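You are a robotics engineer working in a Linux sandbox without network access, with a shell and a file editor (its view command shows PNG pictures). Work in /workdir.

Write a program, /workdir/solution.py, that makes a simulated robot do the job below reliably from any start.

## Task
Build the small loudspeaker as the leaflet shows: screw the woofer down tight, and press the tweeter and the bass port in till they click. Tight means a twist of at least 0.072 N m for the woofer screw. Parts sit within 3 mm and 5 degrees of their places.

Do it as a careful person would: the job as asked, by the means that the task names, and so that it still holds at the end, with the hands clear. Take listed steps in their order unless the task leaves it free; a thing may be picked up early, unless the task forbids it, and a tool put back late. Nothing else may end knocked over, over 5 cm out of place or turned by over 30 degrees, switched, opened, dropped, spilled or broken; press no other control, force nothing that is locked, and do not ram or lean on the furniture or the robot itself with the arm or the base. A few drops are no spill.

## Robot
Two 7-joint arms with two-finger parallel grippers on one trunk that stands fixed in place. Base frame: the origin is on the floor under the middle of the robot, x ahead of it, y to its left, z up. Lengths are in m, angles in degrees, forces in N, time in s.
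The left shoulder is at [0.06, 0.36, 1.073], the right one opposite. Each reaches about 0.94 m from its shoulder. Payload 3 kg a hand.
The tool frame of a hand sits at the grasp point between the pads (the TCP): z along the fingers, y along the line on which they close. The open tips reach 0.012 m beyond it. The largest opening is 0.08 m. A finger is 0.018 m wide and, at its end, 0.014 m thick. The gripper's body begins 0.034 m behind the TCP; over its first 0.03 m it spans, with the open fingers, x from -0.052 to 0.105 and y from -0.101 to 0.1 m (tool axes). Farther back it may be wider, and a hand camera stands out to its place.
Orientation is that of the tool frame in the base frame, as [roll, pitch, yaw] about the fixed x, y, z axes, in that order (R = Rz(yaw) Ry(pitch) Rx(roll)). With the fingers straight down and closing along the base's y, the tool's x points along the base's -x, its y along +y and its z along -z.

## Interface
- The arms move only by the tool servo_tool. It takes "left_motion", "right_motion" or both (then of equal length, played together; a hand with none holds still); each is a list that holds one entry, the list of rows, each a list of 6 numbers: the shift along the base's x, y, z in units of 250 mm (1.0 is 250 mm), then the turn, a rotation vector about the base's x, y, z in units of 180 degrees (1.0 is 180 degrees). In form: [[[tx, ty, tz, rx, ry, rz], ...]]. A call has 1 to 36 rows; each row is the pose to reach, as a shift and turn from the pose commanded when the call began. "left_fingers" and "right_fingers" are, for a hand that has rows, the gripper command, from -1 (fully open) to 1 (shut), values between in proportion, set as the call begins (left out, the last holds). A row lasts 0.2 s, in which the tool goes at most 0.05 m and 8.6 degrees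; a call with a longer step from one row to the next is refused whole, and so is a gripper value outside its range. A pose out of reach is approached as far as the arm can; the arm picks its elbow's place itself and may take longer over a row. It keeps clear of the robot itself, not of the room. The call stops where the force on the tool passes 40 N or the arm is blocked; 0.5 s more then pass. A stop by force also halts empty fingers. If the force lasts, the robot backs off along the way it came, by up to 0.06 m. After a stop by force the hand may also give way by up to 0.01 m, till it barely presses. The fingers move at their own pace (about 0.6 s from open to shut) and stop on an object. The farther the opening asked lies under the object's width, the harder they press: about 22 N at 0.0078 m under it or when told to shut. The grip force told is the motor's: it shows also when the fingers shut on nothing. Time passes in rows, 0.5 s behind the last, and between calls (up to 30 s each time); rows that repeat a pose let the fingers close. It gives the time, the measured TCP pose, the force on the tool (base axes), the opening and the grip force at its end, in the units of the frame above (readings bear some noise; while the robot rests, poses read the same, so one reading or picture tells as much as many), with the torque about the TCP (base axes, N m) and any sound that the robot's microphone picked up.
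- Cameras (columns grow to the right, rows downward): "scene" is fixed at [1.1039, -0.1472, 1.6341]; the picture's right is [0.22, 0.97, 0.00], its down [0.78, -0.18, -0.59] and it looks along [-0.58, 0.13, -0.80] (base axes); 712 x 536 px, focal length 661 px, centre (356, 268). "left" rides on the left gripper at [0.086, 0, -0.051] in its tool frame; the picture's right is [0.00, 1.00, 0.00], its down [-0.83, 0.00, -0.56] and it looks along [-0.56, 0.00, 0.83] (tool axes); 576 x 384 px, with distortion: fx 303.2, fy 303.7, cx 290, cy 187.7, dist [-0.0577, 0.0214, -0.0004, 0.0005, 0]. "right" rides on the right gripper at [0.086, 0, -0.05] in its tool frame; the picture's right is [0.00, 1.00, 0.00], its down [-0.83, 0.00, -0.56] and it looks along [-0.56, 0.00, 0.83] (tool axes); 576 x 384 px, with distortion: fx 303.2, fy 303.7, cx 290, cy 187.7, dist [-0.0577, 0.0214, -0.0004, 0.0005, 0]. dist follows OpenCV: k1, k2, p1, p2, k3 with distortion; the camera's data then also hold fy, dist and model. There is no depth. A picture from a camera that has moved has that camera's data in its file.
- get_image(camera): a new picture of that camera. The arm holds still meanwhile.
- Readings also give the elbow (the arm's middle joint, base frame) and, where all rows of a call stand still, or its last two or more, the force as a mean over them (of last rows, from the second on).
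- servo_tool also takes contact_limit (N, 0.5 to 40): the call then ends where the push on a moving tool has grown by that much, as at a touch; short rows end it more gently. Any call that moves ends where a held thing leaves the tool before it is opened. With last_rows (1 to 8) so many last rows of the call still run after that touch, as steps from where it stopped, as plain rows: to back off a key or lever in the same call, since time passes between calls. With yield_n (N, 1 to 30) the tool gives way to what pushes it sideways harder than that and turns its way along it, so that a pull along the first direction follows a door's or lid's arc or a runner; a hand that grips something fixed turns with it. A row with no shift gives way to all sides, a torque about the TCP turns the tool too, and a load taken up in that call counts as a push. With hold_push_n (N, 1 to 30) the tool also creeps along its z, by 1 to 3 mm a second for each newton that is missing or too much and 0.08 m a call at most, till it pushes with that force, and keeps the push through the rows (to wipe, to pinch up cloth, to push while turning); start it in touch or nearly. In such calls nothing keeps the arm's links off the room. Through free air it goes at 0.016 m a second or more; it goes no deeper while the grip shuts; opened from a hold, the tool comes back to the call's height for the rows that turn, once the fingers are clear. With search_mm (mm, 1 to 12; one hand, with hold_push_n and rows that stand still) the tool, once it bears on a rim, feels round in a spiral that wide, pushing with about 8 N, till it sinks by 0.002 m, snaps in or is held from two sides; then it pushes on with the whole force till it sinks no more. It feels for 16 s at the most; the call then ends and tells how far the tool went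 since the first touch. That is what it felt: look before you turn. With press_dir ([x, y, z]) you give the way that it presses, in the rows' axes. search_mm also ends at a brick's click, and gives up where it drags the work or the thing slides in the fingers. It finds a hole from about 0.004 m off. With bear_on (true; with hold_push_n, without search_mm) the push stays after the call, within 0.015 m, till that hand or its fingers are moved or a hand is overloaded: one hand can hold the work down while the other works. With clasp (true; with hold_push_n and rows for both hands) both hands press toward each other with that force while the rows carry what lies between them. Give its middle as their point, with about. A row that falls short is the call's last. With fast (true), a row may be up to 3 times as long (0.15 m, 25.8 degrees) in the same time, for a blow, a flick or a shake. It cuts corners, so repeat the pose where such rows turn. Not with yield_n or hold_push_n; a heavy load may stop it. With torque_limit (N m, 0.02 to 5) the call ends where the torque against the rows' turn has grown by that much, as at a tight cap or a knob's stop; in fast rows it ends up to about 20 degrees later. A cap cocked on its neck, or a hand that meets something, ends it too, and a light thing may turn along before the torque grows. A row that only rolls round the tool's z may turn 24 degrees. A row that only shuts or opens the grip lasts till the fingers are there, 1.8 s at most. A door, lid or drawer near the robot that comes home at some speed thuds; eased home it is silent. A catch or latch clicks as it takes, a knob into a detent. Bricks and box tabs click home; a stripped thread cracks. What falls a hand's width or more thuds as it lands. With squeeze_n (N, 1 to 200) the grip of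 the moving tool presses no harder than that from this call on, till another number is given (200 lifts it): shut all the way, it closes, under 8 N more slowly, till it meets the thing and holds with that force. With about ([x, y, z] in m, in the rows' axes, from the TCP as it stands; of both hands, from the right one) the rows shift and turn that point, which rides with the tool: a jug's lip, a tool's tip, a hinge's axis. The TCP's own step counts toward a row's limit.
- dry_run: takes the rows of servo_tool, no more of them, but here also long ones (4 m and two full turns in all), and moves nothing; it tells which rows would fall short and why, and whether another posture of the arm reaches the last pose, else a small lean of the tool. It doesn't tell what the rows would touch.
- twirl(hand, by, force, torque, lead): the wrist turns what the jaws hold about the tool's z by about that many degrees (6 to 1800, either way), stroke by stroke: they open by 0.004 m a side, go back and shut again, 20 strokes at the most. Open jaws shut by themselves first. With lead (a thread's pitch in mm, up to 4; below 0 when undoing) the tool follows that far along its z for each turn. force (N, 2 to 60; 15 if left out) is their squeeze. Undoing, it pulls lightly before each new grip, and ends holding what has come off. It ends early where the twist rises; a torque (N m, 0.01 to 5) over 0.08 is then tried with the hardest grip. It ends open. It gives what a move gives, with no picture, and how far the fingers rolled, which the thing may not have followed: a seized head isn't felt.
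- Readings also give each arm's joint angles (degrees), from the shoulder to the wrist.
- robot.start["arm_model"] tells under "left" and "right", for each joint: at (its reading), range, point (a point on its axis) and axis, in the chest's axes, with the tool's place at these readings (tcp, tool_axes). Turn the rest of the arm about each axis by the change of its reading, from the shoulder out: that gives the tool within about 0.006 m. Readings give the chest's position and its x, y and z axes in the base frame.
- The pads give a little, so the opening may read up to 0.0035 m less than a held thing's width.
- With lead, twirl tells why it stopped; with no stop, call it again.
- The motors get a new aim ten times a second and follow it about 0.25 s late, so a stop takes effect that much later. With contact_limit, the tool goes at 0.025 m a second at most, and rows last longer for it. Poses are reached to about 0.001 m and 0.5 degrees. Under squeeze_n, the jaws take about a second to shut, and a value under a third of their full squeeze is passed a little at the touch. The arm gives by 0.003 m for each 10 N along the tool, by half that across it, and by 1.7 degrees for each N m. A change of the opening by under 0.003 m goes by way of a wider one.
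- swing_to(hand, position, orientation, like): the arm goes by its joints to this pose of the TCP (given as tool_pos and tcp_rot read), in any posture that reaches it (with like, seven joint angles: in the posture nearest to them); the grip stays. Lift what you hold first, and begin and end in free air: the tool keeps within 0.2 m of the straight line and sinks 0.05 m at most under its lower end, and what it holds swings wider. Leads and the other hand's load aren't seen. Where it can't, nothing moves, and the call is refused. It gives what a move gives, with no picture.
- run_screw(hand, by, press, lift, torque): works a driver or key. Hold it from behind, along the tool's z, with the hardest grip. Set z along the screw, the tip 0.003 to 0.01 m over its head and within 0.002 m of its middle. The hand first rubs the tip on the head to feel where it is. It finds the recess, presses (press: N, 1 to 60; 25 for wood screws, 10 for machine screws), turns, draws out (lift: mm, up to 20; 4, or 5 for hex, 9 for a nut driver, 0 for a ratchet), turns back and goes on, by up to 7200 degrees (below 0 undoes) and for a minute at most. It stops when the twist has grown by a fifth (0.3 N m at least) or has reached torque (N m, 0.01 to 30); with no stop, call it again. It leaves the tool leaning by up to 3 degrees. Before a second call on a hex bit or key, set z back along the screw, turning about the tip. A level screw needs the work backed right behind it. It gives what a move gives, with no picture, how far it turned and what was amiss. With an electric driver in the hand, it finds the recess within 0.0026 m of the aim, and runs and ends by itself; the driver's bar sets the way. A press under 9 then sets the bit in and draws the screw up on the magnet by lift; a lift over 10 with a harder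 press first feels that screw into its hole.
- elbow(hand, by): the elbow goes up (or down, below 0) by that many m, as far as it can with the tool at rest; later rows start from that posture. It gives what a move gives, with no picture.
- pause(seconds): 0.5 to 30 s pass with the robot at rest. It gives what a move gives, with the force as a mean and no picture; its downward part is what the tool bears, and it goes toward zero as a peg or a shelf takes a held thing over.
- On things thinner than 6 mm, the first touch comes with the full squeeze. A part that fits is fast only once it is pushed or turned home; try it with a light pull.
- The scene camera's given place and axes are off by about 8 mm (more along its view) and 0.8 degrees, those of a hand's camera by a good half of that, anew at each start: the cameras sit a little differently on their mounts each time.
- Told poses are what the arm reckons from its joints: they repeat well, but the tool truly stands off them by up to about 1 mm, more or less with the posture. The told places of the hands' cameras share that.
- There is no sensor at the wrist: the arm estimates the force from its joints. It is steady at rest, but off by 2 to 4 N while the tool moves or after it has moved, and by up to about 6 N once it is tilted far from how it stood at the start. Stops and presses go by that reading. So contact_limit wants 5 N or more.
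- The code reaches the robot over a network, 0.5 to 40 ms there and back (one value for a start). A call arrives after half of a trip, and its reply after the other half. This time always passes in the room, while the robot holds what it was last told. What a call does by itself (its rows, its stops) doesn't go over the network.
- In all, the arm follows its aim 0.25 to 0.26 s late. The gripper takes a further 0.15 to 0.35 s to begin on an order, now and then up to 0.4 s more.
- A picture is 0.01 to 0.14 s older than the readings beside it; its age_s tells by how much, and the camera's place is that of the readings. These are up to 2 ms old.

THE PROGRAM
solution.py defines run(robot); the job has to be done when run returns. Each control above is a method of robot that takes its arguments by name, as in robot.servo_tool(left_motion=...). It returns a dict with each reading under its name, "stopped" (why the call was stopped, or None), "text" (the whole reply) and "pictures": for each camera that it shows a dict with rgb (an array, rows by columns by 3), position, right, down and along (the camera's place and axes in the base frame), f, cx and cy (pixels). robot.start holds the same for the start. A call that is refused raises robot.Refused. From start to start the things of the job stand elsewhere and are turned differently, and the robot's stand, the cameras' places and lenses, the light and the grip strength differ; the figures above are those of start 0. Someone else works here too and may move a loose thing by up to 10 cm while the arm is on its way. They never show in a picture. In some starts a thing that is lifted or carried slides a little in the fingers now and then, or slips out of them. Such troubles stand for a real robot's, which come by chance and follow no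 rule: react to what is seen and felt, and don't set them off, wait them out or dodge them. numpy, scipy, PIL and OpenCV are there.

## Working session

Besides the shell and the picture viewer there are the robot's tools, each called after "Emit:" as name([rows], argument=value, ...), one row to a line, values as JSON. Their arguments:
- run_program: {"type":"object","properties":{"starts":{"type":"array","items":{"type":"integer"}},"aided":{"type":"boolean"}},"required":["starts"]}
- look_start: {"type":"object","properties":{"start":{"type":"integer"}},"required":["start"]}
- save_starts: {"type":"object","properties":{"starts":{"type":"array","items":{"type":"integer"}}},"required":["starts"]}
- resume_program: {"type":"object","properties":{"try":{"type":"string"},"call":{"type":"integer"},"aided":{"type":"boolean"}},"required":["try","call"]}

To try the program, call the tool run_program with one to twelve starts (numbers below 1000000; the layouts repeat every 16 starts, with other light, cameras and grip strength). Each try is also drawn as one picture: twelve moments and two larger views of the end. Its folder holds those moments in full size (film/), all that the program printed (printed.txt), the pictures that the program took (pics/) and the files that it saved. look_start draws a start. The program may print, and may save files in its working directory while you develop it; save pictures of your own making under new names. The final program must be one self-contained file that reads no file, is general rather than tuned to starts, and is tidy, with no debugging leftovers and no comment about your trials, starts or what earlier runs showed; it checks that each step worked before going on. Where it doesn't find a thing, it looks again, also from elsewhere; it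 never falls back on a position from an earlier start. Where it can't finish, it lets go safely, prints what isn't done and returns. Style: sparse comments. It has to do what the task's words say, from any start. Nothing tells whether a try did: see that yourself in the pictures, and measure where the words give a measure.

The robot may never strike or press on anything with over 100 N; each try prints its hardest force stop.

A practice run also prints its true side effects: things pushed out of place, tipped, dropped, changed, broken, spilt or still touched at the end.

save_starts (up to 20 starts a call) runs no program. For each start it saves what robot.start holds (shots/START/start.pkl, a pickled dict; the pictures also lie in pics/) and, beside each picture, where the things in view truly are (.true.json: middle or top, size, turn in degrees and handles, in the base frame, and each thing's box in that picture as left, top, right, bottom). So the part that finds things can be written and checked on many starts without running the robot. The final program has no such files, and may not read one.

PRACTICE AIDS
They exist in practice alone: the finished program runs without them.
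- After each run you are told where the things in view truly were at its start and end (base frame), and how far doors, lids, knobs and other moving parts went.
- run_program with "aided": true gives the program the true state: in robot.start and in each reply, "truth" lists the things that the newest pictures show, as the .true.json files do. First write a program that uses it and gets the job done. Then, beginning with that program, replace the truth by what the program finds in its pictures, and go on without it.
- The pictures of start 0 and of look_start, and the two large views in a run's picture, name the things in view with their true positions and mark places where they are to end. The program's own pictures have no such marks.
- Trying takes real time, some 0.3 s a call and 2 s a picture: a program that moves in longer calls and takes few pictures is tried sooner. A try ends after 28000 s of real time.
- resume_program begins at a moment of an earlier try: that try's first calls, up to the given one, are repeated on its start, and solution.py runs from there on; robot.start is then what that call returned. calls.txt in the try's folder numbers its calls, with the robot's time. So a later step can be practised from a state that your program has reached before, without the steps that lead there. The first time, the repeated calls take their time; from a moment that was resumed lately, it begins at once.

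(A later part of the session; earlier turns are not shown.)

```bash
cd /workdir; wc -l src/*.py; cat mk.sh; cat src/a_geometry.py src/b_planning.py
```

```text
  240 src/a_geometry.py
  155 src/b_planning.py
  122 src/d1_looks.py
  223 src/d2_fitting.py
  148 src/d3_search.py
  185 src/d4_bench.py
  180 src/e_arm.py
  630 src/f_job.py
 1883 total
#!/bin/bash
cd /workdir
case $1 in
 dev) cat src/*.py dev/harness.py $2 > solution.py;;
 final) cat src/*.py > solution.py;;
esac
python -m py_compile solution.py && wc -l solution.py
"""Builds the small loudspeaker: woofer, its four screws, tweeter and bass port."""
import itertools
from contextlib import suppress
from dataclasses import dataclass, field, replace

import cv2
import numpy as np
from scipy.optimize import least_squares
from scipy.spatial.transform import Rotation

MM = 0.001
UP = np.array([0.0, 0.0, 1.0])
DOWN = np.diag([-1.0, 1.0, -1.0])
TABLE = 0.73


class Trouble(Exception):
    """A step that did not work."""


class NoWay(Trouble):
    """A move for which there is no room or reach."""


# ---------------------------------------------------------------- shapes

def turn(yaw=0.0, pitch=0.0, roll=0.0):
    return Rotation.from_euler('ZYX', [yaw, pitch, roll], degrees=True).as_matrix()


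def axes(pose):
    """Tool axes of poses given as x, y, z, yaw, pitch, roll; all angles nil is straight down."""
    return Rotation.from_euler('ZYX', np.asarray(pose)[..., 3:], degrees=True).as_matrix() @ DOWN


def turn_between(a, b):
    """The rotation vector, in degrees, that takes the axes a to the axes b."""
    return Rotation.from_matrix(b @ a.T).as_rotvec(degrees=True)


def shifted(pose, by):
    return pose + np.concatenate([by, np.zeros(np.shape(by))], -1)


def grid(*ranges):
    return np.array(list(itertools.product(*ranges)), float)


def length(v):
    return np.linalg.norm(v, axis=-1)


@dataclass
class Solid:
    """An upright box or cylinder in a thing's frame."""
    middle: np.ndarray
    half: np.ndarray
    round: bool

    def distance(self, points):
        x, y, z = np.abs(points - self.middle).T
        q = [np.hypot(x, y) - self.half[0]] if self.round else [x - self.half[0], y - self.half[1]]
        q = np.array(q + [z - self.half[2]])
        return np.sqrt((np.maximum(q, 0) ** 2).sum(0)) + np.minimum(q.max(0), 0)

    def rim(self):
        a, b = (np.linspace(-h, h, int(h / 0.004) + 2) for h in self.half[:2])
        if self.round:
            angles = np.linspace(0, 2 * np.pi, 3 * len(a) + 2, endpoint=False)
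            ring = self.half[0] * np.c_[np.cos(angles), np.sin(angles)]
        else:
            ring = np.vstack([grid(a, b[[0, -1]]), grid(a[[0, -1]], b)])
        return self.middle + np.c_[ring, np.zeros(len(ring))]

    def surface(self):
        heights = np.linspace(-1, 1, int(self.half[2] / 0.004) + 2) * self.half[2]
        return np.vstack([self.rim() + UP * z for z in heights])


def box(x, y, low, high, at=(0, 0)):
    return Solid(np.array([*at, (low + high) / 2]) * MM, np.array([x, y, high - low]) * MM / 2, False)


def cylinder(across, low, high):
    return replace(box(across, across, low, high), round=True)


CORNERS = grid(*[(-1, 1)] * 3)
SOLIDS = {
    'cabinet': [box(110, 200, 0, 100)],
    'woofer': [cylinder(44, 0, 16), cylinder(50, 16, 34), box(74, 74, 34, 37), cylinder(58, 37, 46)],
    'tweeter': [cylinder(29.6, 0, 15), cylinder(42, 15, 25.5)],
    'port': [cylinder(25.2, 0, 60), cylinder(36, 60, 65)],
    'screw': [cylinder(4.8, 0, 16), cylinder(8.5, 16, 20)],
    'driver': [cylinder(6, 0, 90), cylinder(28, 90, 115), box(8, 62, 98, 107), box(42, 42, 115, 220)],
    'stand': [box(105, 70, 0, 70)],
    'block': [box(144, 36, 0, 24)],
    'hand driver': [cylinder(33, 0, 103), cylinder(8, 103, 204)],
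    'rack': [box(118, 210, 0, 28), box(118, 206, 28, 140)],
    'leaflet': [box(428, 314, -200, 3, (0, 157))],
    'finger': [box(22, 17, -10, 13, (0, 7.5)), box(24, 28, -45, -6, (0, 18))],
    'table': [box(1400, 2000, -60, 0)],
    'wall': [box(4000, 1000, -1000, 1000, (0, 500))],
}


@dataclass(eq=False)
class Thing:
    kind: str
    p: np.ndarray
    R: np.ndarray = field(default_factory=turn)

    def world(self, points):
        return np.asarray(points) @ self.R.T + self.p

    def distance(self, points):
        local = (points - self.p) @ self.R
        return np.min([solid.distance(local) for solid in SOLIDS[self.kind]], 0)

    def surface(self):
        return self.world(np.vstack([solid.surface() for solid in SOLIDS[self.kind]]))

    def outline(self):
        """Points round its footprint, a little above the table, as balls."""
        points = self.world(np.vstack([solid.rim() for solid in SOLIDS[self.kind]]))
        return as_balls(points * [1, 1, 0] + UP * (TABLE + 0.012))

    def bounds(self):
        corners = self.world(np.vstack([s.middle + CORNERS * s.half for s in SOLIDS[self.kind]]))
        return corners.min(0), corners.max(0)

    def within(self, p, R):
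        """The same thing, told in the frame p, R."""
        return Thing(self.kind, (self.p - p) @ R, R.T @ self.R)

    def carried(self, p, R):
        return Thing(self.kind, R @ self.p + p, R @ self.R)

    @property
    def yaw(self):
        return np.degrees(np.arctan2(self.R[1, 0], self.R[0, 0]))

    @property
    def tilt(self):
        return np.degrees(np.arccos(np.clip(self.R[2, 2], -1, 1)))

    @property
    def upright(self):
        return self.tilt < 15


def clearance(balls, things, far=0.02):
    """Least gap between sets of balls (..., n, 4) and the things."""
    flat = balls.reshape(-1, 4)
    x, y, z, r = np.ascontiguousarray(flat.T)
    reach = r + far
    gap = np.full(len(flat), far)
    for thing in things:
        low, high = thing.bounds()
        near = np.flatnonzero((z - reach < high[2]) & (x + reach > low[0]) & (x - reach < high[0])
                              & (y + reach > low[1]) & (y - reach < high[1]))
        if len(near):
            gap[near] = np.minimum(gap[near], thing.distance(flat[near, :3]) - r[near])
    return gap.reshape(balls.shape[:-1]).min(-1)


def as_balls(points, radius=0.0):
    return np.concatenate([points, np.broadcast_to(radius, points.shape[:-1])[..., None]], -1)


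def posed(balls, poses):
    """Balls of the tool frame at each of the poses."""
    poses = np.atleast_2d(poses)
    return as_balls(balls[:, :3] @ axes(poses).transpose(0, 2, 1) + poses[:, None, :3], balls[:, 3])


def hand_balls(opening):
    w = opening / 2 / MM
    rods = [((6, w + 3, 9), (6, w + 3, -3), 3), ((6, w + 11, 9), (6, w + 11, -3), 3),
            ((5, w + 12, -8), (5, w + 20, -24), 6), ((5, w + 20, -24), (5, w + 20, -32), 6),
            ((12, 4, -43), (12, 94, -43), 8), ((12, 92, -50), (15, 92, -106), 11)]
    rods = [(np.multiply(a, s), np.multiply(b, s), r) for a, b, r in rods
            for s in itertools.product((-1, 1), (-1, 1), (1,))]
    rods += [((0, -78, -62), (0, 78, -62), 25), ((0, -76, -92), (0, 76, -92), 28),
             ((0, 0, -140), (0, 0, -220), 52), ((0, -70, -132), (0, 70, -132), 25),
             ((30, 0, -84), (80, 0, -70), 12)]
    for y in (-9, 9):
        rods += [((-44, y, -54), (-44, y, -80), 8), ((-44, y, -54), (-26, y, -54), 8),
                 ((80, y, -64), (94, y, -54), 7), ((94, y, -54), (105, y, -70), 7)]
    balls = []
    for a, b, r in rods:
        count = int(length(np.subtract(a, b)) / max(r * 0.8, 4)) + 2
        balls.append(as_balls(np.linspace(a, b, count), r))
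    return np.vstack(balls) * MM


# ---------------------------------------------------------------- kinematics

class Chain:
    def __init__(self, model, chest):
        self.rest = np.radians(model['at'])
        self.limits = np.radians(model['range']) + np.radians([4, -4])
        self.points = np.array(model['point']) + chest
        self.axes = np.array(model['axis']) / length(model['axis'])[:, None]
        self.tcp = np.array(model['tcp']) + chest
        self.R = np.array(model['tool_axes']).T

    def forward(self, q):
        R, t = np.tile(np.eye(3), (len(q), 1, 1)), np.zeros((len(q), 3))
        points, hinges = [], []
        for j, (point, axis) in enumerate(zip(self.points, self.axes)):
            points.append(R @ point + t)
            hinges.append(R @ axis)
            R = R @ Rotation.from_rotvec(np.outer(q[:, j] - self.rest[j], axis)).as_matrix()
            t = points[-1] - R @ point
        return R @ self.tcp + t, R @ self.R, np.stack(points, 1), np.stack(hinges, 1)

    def solve(self, poses, q, pose):
        """Joints that the arm takes on its way from q at pose to each of the poses, and which it reaches.

        It must not stretch out, nor straighten its wrist on the way, which would then flip."""
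        q, bent = np.broadcast_to(q, (len(poses), 7)), True
        for share in np.minimum(np.arange(1, 25) / 14, 1):
            aim = pose + (poses - pose) * share
            p, R, points, hinges = self.forward(q)
            error = np.c_[aim[:, :3] - p, 0.3 * Rotation.from_matrix(axes(aim) @ R.transpose(0, 2, 1)).as_rotvec()]
            J = np.concatenate([np.cross(hinges, p[:, None] - points), 0.3 * hinges], 2)
            step = (J @ np.linalg.solve(J.transpose(0, 2, 1) @ J + 3e-4 * np.eye(6), error[..., None]))[..., 0]
            step *= np.minimum(1, 0.5 / np.abs(step).max(1).clip(1e-9))[:, None]
            q = np.clip(q + step, *self.limits.T)
            bent &= q[:, 5] > np.radians(9)
        return q, bent & (q[:, 3] > np.radians(38)) & (length(error) < 0.7 * MM)

    def balls(self, q):
        _, _, points, hinges = self.forward(q)
        wrist, side = points[:, 5], -np.sign(self.points[0, 1]) * hinges[:, 5]
        back = hinges[:, 4] * np.sign((hinges[:, 4] * (points[:, 3] - wrist)).sum(1))[:, None]
        spots = [(0, 0, 55), (50, 0, 55), (85, 0, 50), (90, 70, 45), (70, 140, 45), (20, 210, 65), (0, 280, 65)]
        centres = [wrist + (a * side + b * back) * MM for a, b, _ in spots] + [points[:, 3], points[:, 2]]
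        return as_balls(np.stack(centres, 1), np.array([r for *_, r in spots] + [85, 85]) * MM)


# ---------------------------------------------------------------- planning

@dataclass
class Grip:
    """Where the fingers take a kind of thing (mm) and how far the hand may lean (degrees)."""
    point: tuple
    width: float
    opening: float
    depths: tuple
    pitch: float
    skew: float
    across: tuple = ()
    along: tuple = (0,)


GRIPS = {
    'woofer': Grip((0, 0, 42), 58, 76, (8.5,), 0, 0),
    'tweeter': Grip((0, 0, 20), 42, 58, (6,), 30, 0),
    'port': Grip((0, 0, 62), 36, 50, (3,), 30, 0),
    'screw': Grip((0, 0, 18), 8.5, 19, (5.5, 8), 50, 24, (), (0, -3.5, 3.5)),
    'driver': Grip((0, 0, 194), 42, 64, (0,), 0, 0, (0, 90)),
    'cabinet': Grip((0, 89.7, 94), 20.5, 30, (3,), 20, 0, (0,)),
}
SIDE_GRIPS = {
    'woofer': Grip((0, 0, 42), 58, 76, (8.5, 10), 50, 0, (0,), (0, -3, 3)),
    'tweeter': Grip((0, 0, 20), 42, 58, (4, 7), 50, 0, (0,), (0, -3, 3)),
    'port': Grip((0, 0, 62), 36, 50, (3, 6), 50, 0, (0,), (0, -3, 3)),
    'screw': Grip((0, 0, 18), 8.5, 19, (9, 10), 30, 0, (0,), (0, -2.5, 2.5, -5, 5)),
    'driver': Grip((0, 0, 175), 42, 64, (0,), 45, 0, (0,)),
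}
TAIL_GRIPS = {
    'woofer': Grip((0, 0, 8), 44, 62, (4,), 50, 0),
    'tweeter': Grip((0, 0, 5), 29.6, 46, (6,), 50, 0),
    'port': Grip((0, 0, 8), 25.2, 42, (3,), 50, 0),
    'screw': Grip((0, 0, 4), 4.8, 16, (6,), 50, 0),
}
# For only shifting a fallen part, at whatever angle; its width is then not known.
LOOSE_GRIPS = {
    'woofer': Grip((0, 0, 30), 0, 80, (4, 12), 50, 0, (), (0, -10, 10)),
    'tweeter': Grip((0, 0, 16), 0, 64, (2, 6), 50, 0),
    'port': Grip((0, 0, 31), 0, 80, (2, 8), 50, 0, (), (0, -14, 14)),
    'screw': Grip((0, 0, 12), 0, 32, (9, 10.5), 40, 0, (), (0, -3, 3, -6, 6)),
}
SAFE = 4 * MM
HOVER = np.array([0, 0, 0.03])
EYE = np.array([0.086, 0.0, -0.05])


def grip_for(thing):
    grips = GRIPS if thing.upright else SIDE_GRIPS if thing.tilt < 130 else TAIL_GRIPS
    if thing.kind not in grips:
        raise NoWay('the %s has fallen over' % thing.kind)
    return grips[thing.kind]


def effort(poses):
    return (poses[:, 4] / 40) ** 2 + (poses[:, 5] / 16) ** 2


def heading(thing):
    return thing.yaw if thing.upright else np.degrees(np.arctan2(thing.R[1, 2], thing.R[0, 2]))


def grasps(thing, grip):
    """Poses from which the fingers can close on a thing, and what speaks against each."""
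    pitches = [p for p in range(-40, 51, 5) if abs(p) <= grip.pitch]
    rolls = [r for r in range(-24, 25, 8) if abs(r) <= grip.skew]
    yaws = [a + b for a in grip.across for b in (0, 180)] or range(0, 360, 10)
    along, depth, yaw, pitch, roll = grid(grip.along, grip.depths, yaws, pitches, rolls).T
    poses = np.c_[np.tile(thing.world(np.array(grip.point) * MM), (len(yaw), 1)), yaw + heading(thing), pitch, roll]
    R = axes(poses)
    poses = shifted(poses, -(R[:, :, 0] * along[:, None] + R[:, :, 2] * depth[:, None]) * MM)
    costs = effort(poses) + 0.2 * (depth - grip.depths[0]) + np.abs(along) / max(*grip.along, 1)
    if thing.upright:
        panel_hidden = thing.kind == 'driver' and np.abs(np.sin(np.radians(yaw)))
        return poses, costs + 1.5 * panel_hidden + np.maximum(0, -pitch) / 60
    gap = clearance(posed(hand_balls((grip.width or grip.opening) * MM), poses), [thing])
    if not grip.width:
        fits, costs = gap > 2.5 * MM, costs + 2 * np.abs(np.sin(np.radians(2 * yaw))) + np.abs(np.sin(np.radians(yaw)))
    else:
        lean = np.degrees(np.arccos(np.clip(-R[:, :, 2] @ thing.R[:, 2], -1, 1)))
        fits, costs = (gap > -MM) & (lean < 62 + 120 * (thing.tilt > 130)), costs + lean / 6
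    return poses[fits], costs[fits]


def choose(arms, poses, costs, balls, things, table, watch=None, hover=HOVER, count=1):
    """The best of the poses that an arm reaches without touching anything: (arm, pose) pairs.

    The camera must see the point to watch when the hand hovers over the pose."""
    order = np.argsort(costs, kind='stable')
    found = []
    for start in range(0, len(order), 400):
        chunk = order[start:start + 400]
        if len(found) >= count and costs[chunk[0]] > found[count - 1][0]:
            break
        for sparse in (7, 1):
            placed = posed(balls[::sparse], poses[chunk])
            gap = np.minimum(clearance(placed, things, 0.012), clearance(placed, [table]) + 2.5 * MM)
            chunk, gap = chunk[gap >= SAFE], gap[gap >= SAFE]
            if not len(chunk):
                break
        if len(chunk) and watch is not None:
            eyes = posed(as_balls(EYE[None]), shifted(poses[chunk], hover))[:, 0, :3]
            seen = clearance(as_balls(np.linspace(watch, eyes, 24, axis=1)), things) > 3 * MM
            chunk, gap = chunk[seen], gap[seen]
        for arm in arms if len(chunk) else ():
            own = arm.unwound(poses[chunk])
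            strain = arm.strain(own, things + [table])
            total = costs[chunk] + (0.012 - gap) / (3 * MM) + strain + np.abs(own[:, 3] - arm.pose[3]) / 600
            found += [(t, arm, pose) for t, pose in zip(total, own) if np.isfinite(t)]
        found.sort(key=lambda entry: entry[0])
    return [entry[1:] for entry in found[:count]]


def between(a, b, step=0.01, degrees=4.0):
    count = int(max(length(b[:3] - a[:3]) / step, length(b[3:] - a[3:]) / degrees)) + 1
    return np.linspace(a, b, count + 1)[1:]


def route(arm, goal, balls, things):
    """Corners of the lowest free way to a pose: straight up, across, straight down."""
    start = arm.pose
    middle = (start + goal) / 2
    toward = arm.chain.points[0] - middle[:3]
    detours = [[], [shifted(middle, toward * [0.2, 0.2, 0]) * [1, 1, 1, 1, 0, 0]],
               [shifted(start, toward * [0.25, 0.25, 0])], [shifted(goal, toward * [0.25, 0.25, 0])]]
    for detour in detours:
        for height in np.arange(min(start[2], goal[2], 1.25), 1.26, 0.015):
            corners = [np.r_[c[:2], max(c[2], height), c[3:]] for c in (start, *detour, goal)]
            way = np.vstack([between(a, b) for a, b in zip(corners, corners[1:])])
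            if clearance(posed(balls, way), things).min() < 0.012:
                continue
            if np.isfinite(arm.strain(np.vstack([corners, way[::3]]), things)).all():
                return corners + [goal]
    raise NoWay('no free way for the %s arm' % arm.side)


def placings(held, pose, spot, yaws):
    """Tool poses that stand a held thing upright on a spot, turned to each of the yaws."""
    thing = held.carried(pose[:3], axes(pose))
    lean = np.cross(thing.R[:, 2], UP)
    level = Rotation.from_rotvec(lean / max(length(lean), 1e-9) * np.radians(thing.tilt)).as_matrix()
    upright = replace(thing, R=level @ thing.R)
    R = np.array([turn(yaw - upright.yaw) @ level @ axes(pose) for yaw in yaws])
    return np.c_[spot - R @ held.p, Rotation.from_matrix(R @ DOWN).as_euler('ZYX', degrees=True)]


def viewing(target, distance, yaw, pitch):
    """Tool poses that aim the hand's camera at a point from a distance."""
    distance, yaw, pitch = np.broadcast_arrays(*np.atleast_1d(distance, yaw, pitch))
    poses = np.c_[np.broadcast_to(target, (len(yaw), 3)), yaw, pitch, 0 * yaw]
    offsets = EYE + np.outer(distance, [-0.56, 0, 0.83])
    return shifted(poses, -np.einsum('nij,nj->ni', axes(poses), offsets))
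```

```bash
cd /workdir; cat src/e_arm.py
```

```text
# ---------------------------------------------------------------- the arms

PARKED = {'left': [0.50, 0.31, 1.29], 'right': [0.48, -0.38, 1.20]}


class Arm:
    def __init__(self, robot, side, readings):
        self.robot, self.side, self.readings = robot, side, readings
        self.sign = 1 if side == 'left' else -1
        self.chain = Chain(robot.start['arm_model'][side], np.array(robot.start['chest position']))
        self.home = np.r_[PARKED[side], 0, 0, 0]
        self.mount = np.zeros(6)
        self.held = self.pinch = None
        self.clicks = 0

    def read(self, name):
        return np.array(self.readings['%s_%s' % (self.side, name)], float)

    @property
    def pose(self):
        R = Rotation.from_euler('xyz', self.read('tcp_rot'), degrees=True).as_matrix()
        angles = Rotation.from_matrix(R @ DOWN).as_euler('ZYX', degrees=True)
        return self.unwound(np.r_[self.read('tool_pos'), angles])

    @property
    def joints(self):
        return np.radians(self.read('joint angles'))

    def unwound(self, poses):
        """The same poses with the yaw inside the wrist's range."""
        poses = np.array(poses, float)
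        low = -180 - 85 * self.sign
        poses[..., 3] = (poses[..., 3] - low) % 360 + low
        return poses

    def strain(self, poses, things):
        """How awkward each pose is; infinite where it is out of reach or the arm would touch."""
        q, reached = self.chain.solve(poses, self.joints, self.pose)
        twisted = reached & (np.abs(q[:, 4]) > np.radians(70))
        if twisted.any():
            reached[twisted] = self.chain.solve(shifted(poses[twisted], UP * 0.25), q[twisted], poses[twisted])[1]
        spare = np.degrees(np.minimum(q - self.chain.limits[:, 0], self.chain.limits[:, 1] - q)).min(1)
        gap = clearance(self.chain.balls(q), things, 0.03)
        cost = np.maximum(0, [12 - spare, *([[50], [22]] - np.degrees(q.T[[3, 5]]))]).T @ [1 / 8, 1 / 8, 1 / 5]
        cost += (0.03 - gap) / 0.015
        cost += (q[:, 2] / 0.9) ** 2 + np.maximum(0, 0.1 - self.sign * poses[:, 1]) * 2 + 0.3 * (self.sign > 0)
        return np.where(reached & (gap > SAFE), cost, np.inf)

    @property
    def opening(self):
        return float(self.read('grip_width'))

    @property
    def frame(self):
        pose = self.pose
        return pose[:3], axes(pose)

    @property
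    def load(self):
        """What the hand holds, in the base frame."""
        return self.held.carried(*self.frame)

    def balls(self):
        return np.vstack([hand_balls(self.opening)] + ([as_balls(self.held.surface())] if self.held else []))

    def servo(self, poses, opening=None, **options):
        start, poses = self.pose, np.atleast_2d(poses)
        turns = turn_between(axes(start), axes(poses)) / 180
        options[self.side + '_motion'] = [np.c_[(poses[:, :3] - start[:3]) / 0.25, turns].tolist()]
        if opening is not None:
            options[self.side + '_fingers'] = float(np.clip(1 - opening / 0.04, -1, 1))
        reply = self.robot.servo_tool(**options)
        self.readings.update(reply)
        self.clicks += 'snap' in reply['text']
        stopped = reply['stopped'] or ''
        if self.held and (self.opening < 0.8 * MM or 'left the tool' in stopped):
            kind, self.held = self.held.kind, None
            self.servo([self.pose] * 3, self.opening + 0.01)
            raise Trouble('the %s left the fingers' % kind)
        if 'was blocked' in stopped:
            raise Trouble('the %s arm was blocked' % self.side)
        return stopped

    def move(self, *corners, step=0.04, opening=None):
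        rows, last = [], self.pose
        for corner in corners:
            if length(corner - last) > 1e-4:
                rows += [*between(last, corner, step, 6.3), corner]
            last = corner
        rows = rows[:-1] or [last]
        for first in range(0, len(rows), 26):
            stopped = self.servo(rows[first:first + 26], opening)
            if stopped:
                raise Trouble('the %s arm was stopped: %s' % (self.side, stopped))
        if length(self.pose[:3] - last[:3]) > 6 * MM or length(turn_between(axes(self.pose), axes(last))) > 4:
            raise NoWay('the %s arm fell short' % self.side)

    def swing_home(self):
        """Goes by its joints to the parking place, in the plainest posture."""
        plain = self.chain.solve(self.home[None], np.radians([0, -10, 0, 110, 0, 80, 0]), self.home)[0][0]
        with suppress(self.robot.Refused):
            self.readings.update(self.robot.swing_to(
                hand=self.side, position=self.home[:3].tolist(), orientation=[180, 0, 180], like=np.degrees(plain).tolist()))

    def rise(self, by, step=0.015):
        self.servo(between(self.pose, shifted(self.pose, UP * by), step))

    def sink(self, spot, stages=3):
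        """Brings the foot of the held thing down to a spot in steps, each taking up the last one's error."""
        for z in np.linspace(self.load.p[2], spot[2], stages + 1)[1:]:
            error = np.r_[spot[:2], z] - self.load.p
            if length(error[:2]) < 0.3 * MM:
                error[:2] = 0
            self.servo(between(self.pose, shifted(self.pose, error), 4 * MM))

    def feel(self, by, step=1.2 * MM, limit=7.0):
        """Shifts the hand downward until something is in the way; tells whether it got all the way."""
        goal = self.pose[:3] + by
        for _ in range(6):
            start = self.pose
            stopped = self.servo(between(start, shifted(start, by), max(step, length(by) / 34)), contact_limit=limit)
            by = UP * (goal[2] - self.pose[2])
            if -by[2] < (0.5 if stopped else 1.8) * MM:
                return True
            if not stopped or 'passed its limit' in stopped or start[2] - self.pose[2] < 0.4 * MM:
                break
        return False

    def fingers(self, opening):
        for _ in range(3):
            before = self.opening
            self.servo([self.pose] * 5, opening)
            if abs(self.opening - opening) < MM or opening == 0 and self.read('grasp_force') > 12 \
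                    and abs(self.opening - before) < 0.5 * MM:
                break

    def take_back(self, held, width):
        """Grips a screw again if it has clung to a pad."""
        if held.kind == 'screw':
            self.fingers(0)
            self.held = held if abs(self.opening - width) < 2.5 * MM else None

    def view(self, masked=False):
        """A new picture; masked leaves out the held thing like the fingers."""
        picture = self.robot.get_image(camera=self.side)['pictures'][self.side]
        p, R = self.frame
        fingers = [Thing('finger', p + R[:, 1] * side * self.opening / 2, R * [side, side, 1]) for side in (-1, 1)]
        return View(picture, self.mount, fingers + ([self.load] if masked and self.held else []))

    def see_gripped(self, view, others):
        """Finds how closing the fingers has moved a thing."""
        p, R = self.frame
        share, seen = refine(self.load, [view], others, spread_of(0.6, 0.4, 0.1, 0.7, 1, 2), (p + R @ self.pinch, R))
        if share > LIKELY:
            self.held = seen.within(p, R)

    def see_held(self, view, others):
        """Finds how a thing has slid in the fingers."""
        p, R = self.frame
        load, frame = self.load, (p + R @ self.pinch, R)
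        step = np.degrees(0.6 * MM / max(length(self.held.p - self.pinch), 0.02))
        spread = spread_of(1, 0.5, 2, 2, 2, 1)
        if load.kind == 'screw':
            shank_shows = length(np.cross(load.R[:, 2], view.eye - load.p)) > 0.3 * length(view.eye - load.p)
            fits = [refine(nudged(load, spread_of(0, 0, 0, roll, 0, 0), *frame), [view], others,
                           spread_of(0.4, 0.4, 1, 2 if shank_shows else 0.3, 0.8, 1), frame)
                    for roll in span(12 * shank_shows, 3)]
            fit = max(fits, key=lambda fit: fit[0] - 0.008 * length(turn_between(load.R, fit[1].R)))
        else:
            fit = track(load, [view], others, spread, changes_of(
                z=range(-2, 6), roll=span(4 * step, step), pitch=span(max(6 * step, 4), step)), frame)
        if fit[0] < {'screw': 0.3, 'driver': SURE}.get(load.kind, 0.55):
            changes = changes_of(x=span(4.5, 1.5), z=np.arange(-3, 13, 1.5), pitch=span(5, 2 * step))
            fit = best([fit] + [track(nudged(load, spread_of(0, 0, 0, 0, pitch, 0), *frame), [view], others,
                                      spread, changes, frame) for pitch in span(30, 10)], 0.1)
        if fit[0] < FAINT:
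            raise Trouble('the %s does not show in the fingers' % self.held.kind)
        self.held = fit[1].within(p, R)
```

```bash
cd /workdir; sed -n 1,330p src/f_job.py
```

```text
# ---------------------------------------------------------------- moving and looking round

# Where a camera stands beside the cabinet, and the hand's yaw and pitch there.
LOOKOUTS = ((-0.14, 0.11, 15, 15), (0.02, 0.17, 90, 20), (0.14, 0.13, 150, 35), (0.20, 0.02, 180, 42))


class Looker:
    def __init__(self, robot):
        self.robot = robot
        self.readings = dict(robot.start)
        self.arms = [Arm(robot, side, self.readings) for side in ('right', 'left')]
        self.bench = Bench()
        self.calibrated = False
        self.tried = set()
        self.failures = 0

    def held(self):
        return [arm.held.kind for arm in self.arms if arm.held]

    def travel(self, arm, goal, opening=None):
        for other in self.arms:
            if other is not arm:
                self.park(other)
        self.go(arm, goal, opening)

    def go(self, arm, goal, opening=None):
        try:
            self.follow_route(arm, goal, opening)
        except NoWay:
            arm.rise(max(0, 1.2 - arm.pose[2]))
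            arm.swing_home()
            self.follow_route(arm, goal, opening)

    def follow_route(self, arm, goal, opening):
        balls = arm.balls() if opening is None else np.vstack([arm.balls(), hand_balls(opening)])
        corners = route(arm, arm.unwound(goal), balls, self.bench.obstacles() + [self.bench.table])
        if corners[0][2] > arm.pose[2] + MM:
            arm.move(corners[0], step=0.02)
        arm.move(*corners[1:], step=0.025 if arm.held else 0.04, opening=opening)

    def park(self, arm):
        if length(arm.pose[:3] - arm.home[:3]) > 0.02:
            self.go(arm, arm.home)
            if abs(arm.joints[2]) > np.radians(10):
                arm.swing_home()

    def view_among(self, arms, poses, costs, watch=None):
        """A view from the best of the poses that can be got to; none if there is no such pose."""
        balls = np.vstack([arm.balls() for arm in arms]) + [0, 0, 0, 0.01]
        for arm, pose in choose(arms, poses, costs, balls, self.bench.obstacles(), self.bench.table, watch, 0 * UP, 3):
            with suppress(NoWay):
                self.travel(arm, pose)
                return [arm.view(masked=True)]
        return []

    def view_about(self, arm, target, distance, yaw, pitch):
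        changes = grid(range(-30, 31, 10), range(-10, 11, 5), (0, 0.04, 0.08))
        poses = shifted(viewing(target, distance, yaw + changes[:, 0], pitch + changes[:, 1]), UP * changes[:, 2:])
        return self.view_among([arm], poses, length(changes / [15, 10, 0.03]))

    def close_views(self, point, pitch=5):
        """Two views of a point on top of something, from close by and from different sides."""
        arms, views = [arm for arm in self.arms if not arm.held], []
        distances, yaws, pitches = grid((0.125, 0.15, 0.18, 0.22, 0.27), range(0, 360, 20), range(-25, 36, 10)).T
        poses = viewing(point, distances, yaws, pitches)
        costs = (distances - 0.125) / 0.02 + ((pitches - pitch) / 20) ** 2
        for _ in range(2):
            views += self.view_among(arms, poses, costs, point + UP * 6 * MM)
            if views:
                arms = [arm for arm in arms if arm.mount is views[0].mount]
                costs = costs + 8 * np.maximum(0, np.cos(np.radians(yaws - arms[0].pose[3])) + 0.5)
        if views:
            self.bench.align(views)
        return views

    def survey(self):
        """Views of the whole table; after each failure they are taken from other places."""
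        wider, aside = ((1, 0), (1.3, 0.04), (0.75, -0.05))[self.failures % 3]
        views = self.view_about(self.arms[0], [0.46, aside - 0.02, 1.22], 0, 0, 20)
        if not self.bench.things:
            self.bench.things.append(self.bench.find_cabinet(views))
        middle = self.bench.one('cabinet').p * [1, 1, 0]
        for arm in self.arms:
            for x, y, yaw, pitch in LOOKOUTS:
                eye = middle + [x * min(wider, 1.1), y * arm.sign * wider, 1.14]
                views += self.view_about(arm, eye, 0, -arm.sign * yaw, pitch)
        return views

    def calibrate(self, views):
        """Finds how each camera sits on its hand; adds the views taken for that."""
        own = {arm: [view for view in views if view.mount is arm.mount] for arm in self.arms}
        for arm in self.arms:
            fit_mount(arm.mount, self.bench.one('cabinet'), own[arm], [], 12)
        self.bench.map_large(views, self.held())
        cabinet = self.bench.one('cabinet')
        for arm in self.arms[::-1]:
            for yaw, pitch in ((170, 25), (90, -5), (0, 25), (-40, 0)):
                own[arm] += self.view_about(arm, cabinet.world([0, 0, 0.1]), 0.17, -arm.sign * yaw, pitch)
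            for reach in (6, 2):
                fit_mount(arm.mount, cabinet, own[arm], self.bench.others(cabinet), reach)
        self.calibrated = True
        return sum(own.values(), [])

    def look_round(self):
        bench, views = self.bench, self.survey()
        if not self.calibrated:
            views = self.calibrate(views)
        before = bench.things
        bench.map_large(views, self.held())
        bench.map_parts(views, before, self.held(), SURE + 0.15 * max(0, self.failures - 1))
        for seat in SEATS:
            if seat in self.tried - bench.filled and bench.lacking(seat.kind, self.held()):
                bench.check_seat(seat, self.close_views(bench.one('cabinet').world(seat.at(seat.mouth - seat.foot[2]))))
        while bench.doubts:
            share, doubt = bench.doubts[0]
            if bench.lacking(doubt.kind, self.held()):
                close = self.close_views(np.r_[centre(doubt)[:2], doubt.bounds()[1][2]])
                if close:
                    bench.confirm(doubt, close)
                elif share > LIKELY and stands(doubt):
                    bench.things.append(doubt)
            bench.doubts.pop(0)


# ---------------------------------------------------------------- handling

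def displacement(thing, home):
    """How far a thing is out of place, as a share of what is allowed."""
    return max(length(thing.p - home.p) / 0.05, abs((thing.yaw - home.yaw + 90) % 180 - 90) / 30)


class Handler(Looker):
    def __init__(self, robot):
        super().__init__(robot)
        self.homes = {}

    def ways_to_take(self, thing, things=None, count=1, grip=None):
        grip = grip or grip_for(thing)
        things = self.bench.obstacles(thing) if things is None else [other for other in things if other is not thing]
        poses, costs = grasps(thing, grip)
        costs = costs + min(self.failures, 2) * (1 + np.cos(np.radians(poses[:, 3] + 137 * self.failures)))
        return choose(self.arms, poses, costs, hand_balls(grip.opening * MM), things, self.bench.table,
                      thing.world(np.array(grip.point) * MM) + UP * 0.01 * (not thing.upright), count=count)

    def ways_to_drag(self, base, goal):
        train, ways = self.bench.train(base), []
        handle, goal, things = train[-1], self.bench.slid(base, goal)[-1], self.bench.obstacles(*train)
        hand = hand_balls(grip_for(handle).opening * MM)
        for arm, pose in self.ways_to_take(handle, count=20):
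            end = arm.unwound(placings(handle.within(pose[:3], axes(pose)), pose, goal.p, [goal.yaw])[0])
            way = between(pose, end)
            if abs(end[3] - pose[3]) < 90 and np.isfinite(arm.strain(way, things)).all() \
                    and clearance(posed(hand, way), things).min() > 2 * SAFE:
                ways.append((arm, pose))
                if len(ways) > 2:
                    break
        return ways

    def approach(self, thing, ways, grip):
        for arm, pose in ways:
            with suppress(NoWay):
                self.travel(arm, shifted(pose, HOVER), grip.opening * MM)
                return arm, pose
        raise NoWay('no way to take the %s' % thing.kind)

    def grasp(self, thing, grip, find_ways):
        point = np.array(grip.point) * MM
        for _ in range(3):
            arm, pose = self.approach(thing, find_ways(), grip)
            before = thing.world(point)
            self.bench.locate([arm.view()], thing)
            shift = thing.world(point) - before
            if length(shift) < 3.5 * MM:
                break
        else:
            raise Trouble('the %s does not keep still' % thing.kind)
        goal = pose[:3] + shift
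        if arm.feel(goal + UP * 6 * MM - arm.pose[:3], 4 * MM, 9):
            arm.feel(goal - arm.pose[:3], 4 * MM, 9)
        if arm.pose[2] - goal[2] > 1.8 * MM:
            raise Trouble('something is in the way at the %s' % thing.kind)
        arm.fingers(0)
        if not max(grip.width - 4.5, 1) < arm.opening / MM < (grip.width or grip.opening) + 2:
            arm.fingers(grip.opening * MM)
            raise Trouble('the fingers missed the %s' % thing.kind)
        arm.held = thing.within(*arm.frame)
        arm.held.p[1] -= arm.held.world(point)[1]
        arm.pinch = arm.held.world(point)
        return arm

    def take(self, thing):
        arm = self.grasp(thing, grip_for(thing), lambda: self.ways_to_take(thing, count=6))
        self.bench.things.remove(thing)
        if thing.kind != 'screw':
            arm.see_gripped(arm.view(), self.bench.others())
        return arm

    def release(self, arm):
        thing, arm.held = arm.load, None
        arm.fingers(min(0.08, arm.opening + 0.011))
        arm.rise(0.03, 0.01)
        return thing

    def choose_release(self, arm, poses, costs):
        """The best of some poses in which the fingers have room to open, if any."""
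        balls = hand_balls(min(0.08, arm.opening + 0.011)) - [0, 0, 0, 2.5 * MM]
        table = replace(self.bench.table, p=self.bench.table.p - UP * 2.5 * MM)
        return [pose for _, pose in choose([arm], poses, costs, balls, self.bench.obstacles(), table)]

    def way_to_place(self, arm, base, spots, yaws, lifts=(0,)):
        """Which spot of a base suits the held thing, at which of the yaws, and how far above it the hand must let go."""
        for lift, (number, spot) in itertools.product(lifts, enumerate(spots)):
            poses = placings(arm.held, arm.pose, base.world(spot) + UP * lift, np.add(yaws, base.yaw))
            # A screw shows best with the dark woofer behind it.
            inward = -axes(poses)[:, :, 0] @ base.R[:, :2] @ spot[:2] / 0.03 * (arm.held.kind == 'screw')
            for pose in self.choose_release(arm, poses, 1.5 + inward):
                return number, arm.held.carried(pose[:3], axes(pose)).yaw - base.yaw, lift
        raise NoWay('no way to place the %s' % arm.held.kind)

    def aim(self, arm, base, spot, yaw):
        """Holds a thing upright over a spot of a base, looking at both from close by."""
        for looks in range(4):
            pose = arm.unwound(placings(arm.held, arm.pose, base.world(spot) + UP * 0.014, [base.yaw + yaw])[0])
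            off = max(length(pose[:3] - arm.pose[:3]) / (4 * MM), length(turn_between(arm.frame[1], axes(pose))) / 4)
            if looks and off < 1 + looks // 3:
                return arm.move(pose)
            if looks < 3:
                self.travel(arm, pose)
                view = arm.view()
                self.bench.locate([view], base, arm.load)
                arm.see_held(view, self.bench.others())
        raise Trouble('could not line up the %s' % arm.held.kind)

    def insert(self, arm, base, mouth, yaw, depth):
        """Lowers the foot of the held thing that deep into a hole of a base."""
        cross = np.array([(0, 1), (0, -1), (1, 0), (-1, 0)])
        for x, y in ((0, 0), *cross * 1.2, *SQUARE * 1.3, *cross * 2.5):
            self.aim(arm, base, mouth, yaw)
            rim = base.world(mouth)
            arm.sink(rim + turn(arm.pose[3]) @ [x * MM, y * MM, 2 * MM])
            if arm.feel(UP * (rim[2] - min(depth, 6 * MM) - arm.load.p[2])):
                if depth > 7 * MM:
                    arm.feel(UP * (rim[2] - depth - arm.load.p[2]), 3 * MM)
                if arm.load.p[2] < rim[2] - depth + 8 * MM:
                    return
            arm.rise(rim[2] + 0.014 - arm.load.p[2])
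        raise Trouble('the %s did not go in' % arm.held.kind)

    def free_spots(self, thing, things, keep_free=None, gap=0.015):
        """Places on the table for a thing, nearest first, out of the way of other things and of some balls."""
        reach = range(-450, 451, 15)
        moves = grid(reach, reach, (0,)) * MM
        for move in moves[np.argsort(length(moves), kind='stable')]:
            goal = replace(thing, p=thing.p + move)
            if self.bench.room(goal.p[None]) > 0.035:
                outline = goal.outline()
                if clearance(outline, things, 2 * gap) > gap and self.bench.room(outline[::4]) > 0.015 \
                        and (keep_free is None or clearance(keep_free, [goal]) > 0.015):
                    yield goal

    def handy_spot(self, thing, things, keep_free=None):
        """The nearest free place from which a thing can be taken again."""
        spots = itertools.islice(self.free_spots(thing, things, keep_free), 40)
        return next((spot for spot in spots if self.ways_to_take(spot, things)), None)

    def set_down(self, arm, goal):
        """Sets the held part on the table, as upright as the hand can."""
        poses = np.vstack([placings(arm.held, arm.pose, goal.p, range(0, 360, 15)),
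                           grid((0,), (0,), (0,), range(0, 360, 15), range(-40, 51, 5), (0,))])
        points = arm.held.surface() @ axes(poses).transpose(0, 2, 1)
        low, high = points.min(1), points.max(1)
        poses[:, :3] = goal.p - np.c_[(low + high)[:, :2] / 2, low[:, 2]]
        tilts = np.degrees(np.arccos(np.clip(axes(poses)[:, 2] @ arm.held.R[:, 2], -1, 1)))
        for pose in self.choose_release(arm, poses, tilts):
            return self.put_down(arm, pose)
        raise NoWay('no way to set the %s down' % arm.held.kind)

    def put_down(self, arm, pose):
        self.travel(arm, shifted(pose, UP * 0.015))
        arm.feel(-UP * 0.0155, 2 * MM)
        held, width, thing = arm.held, arm.opening, self.release(arm)
        if thing.upright:
            thing = Thing(thing.kind, np.r_[thing.p[:2], TABLE], turn(thing.yaw))
        try:
            self.bench.locate([arm.view()], thing)
        except Trouble:
            arm.take_back(held, width)
            raise
        self.bench.things.append(thing)

    def lay_out(self, thing):
        """Shifts a fallen part to where it can be taken properly; tells whether there was a way to."""
        grip = LOOSE_GRIPS.get(thing.kind)
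        if thing.upright or not grip or not self.ways_to_take(thing, grip=grip):
            return False
        arm = self.grasp(thing, grip, lambda: self.ways_to_take(thing, count=6, grip=grip))
        self.bench.things.remove(thing)
        # Closing the fingers has turned it square to them.
        skew = (arm.pose[3] - heading(thing) + 90) % 180 - 90
        arm.held = spun(arm.load, skew - 90 * round(skew / 110)).within(*arm.frame)
        thing, things = arm.load, self.bench.obstacles()
        thing.p[2] += TABLE - thing.surface()[:, 2].min()
        for gap in (0.06, 0.035, 0.015):
            for spot in itertools.islice(self.free_spots(thing, things, gap=gap), 0, 120, 6):
                for angle in (0, 30, -30, 60, -60, 90, -90, 135, -135, 180):
                    goal = spun(spot, angle)
                    pose = arm.pose + [0, 0, 0, angle, 0, 0]
                    pose[:3] = goal.p - axes(pose) @ arm.held.p
                    if self.ways_to_take(goal, things):
                        for pose in self.choose_release(arm, pose[None], np.zeros(1)):
                            self.put_down(arm, pose)
                            return True
        raise NoWay('no free place for the %s' % thing.kind)

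    def drag(self, base, goal):
        """Slides the cabinet along by the wall of a hole, or the stand by the driver in it."""
        train = self.bench.train(base)
        arm = self.grasp(train[-1], grip_for(train[-1]), lambda: self.ways_to_drag(base, goal))
        end = self.bench.slid(base, goal)[-1]
        try:
            arm.move(arm.unwound(placings(arm.held, arm.pose, end.p, [end.yaw])[0]), step=4 * MM)
        finally:
            end = self.release(arm) if arm.held else end
            for thing in train:
                thing.p, thing.R = np.r_[end.p[:2], thing.p[2]], turn(thing.yaw + end.yaw - train[-1].yaw)
        self.bench.locate([arm.view()], base)

    def reaches(self, target, fixed):
```

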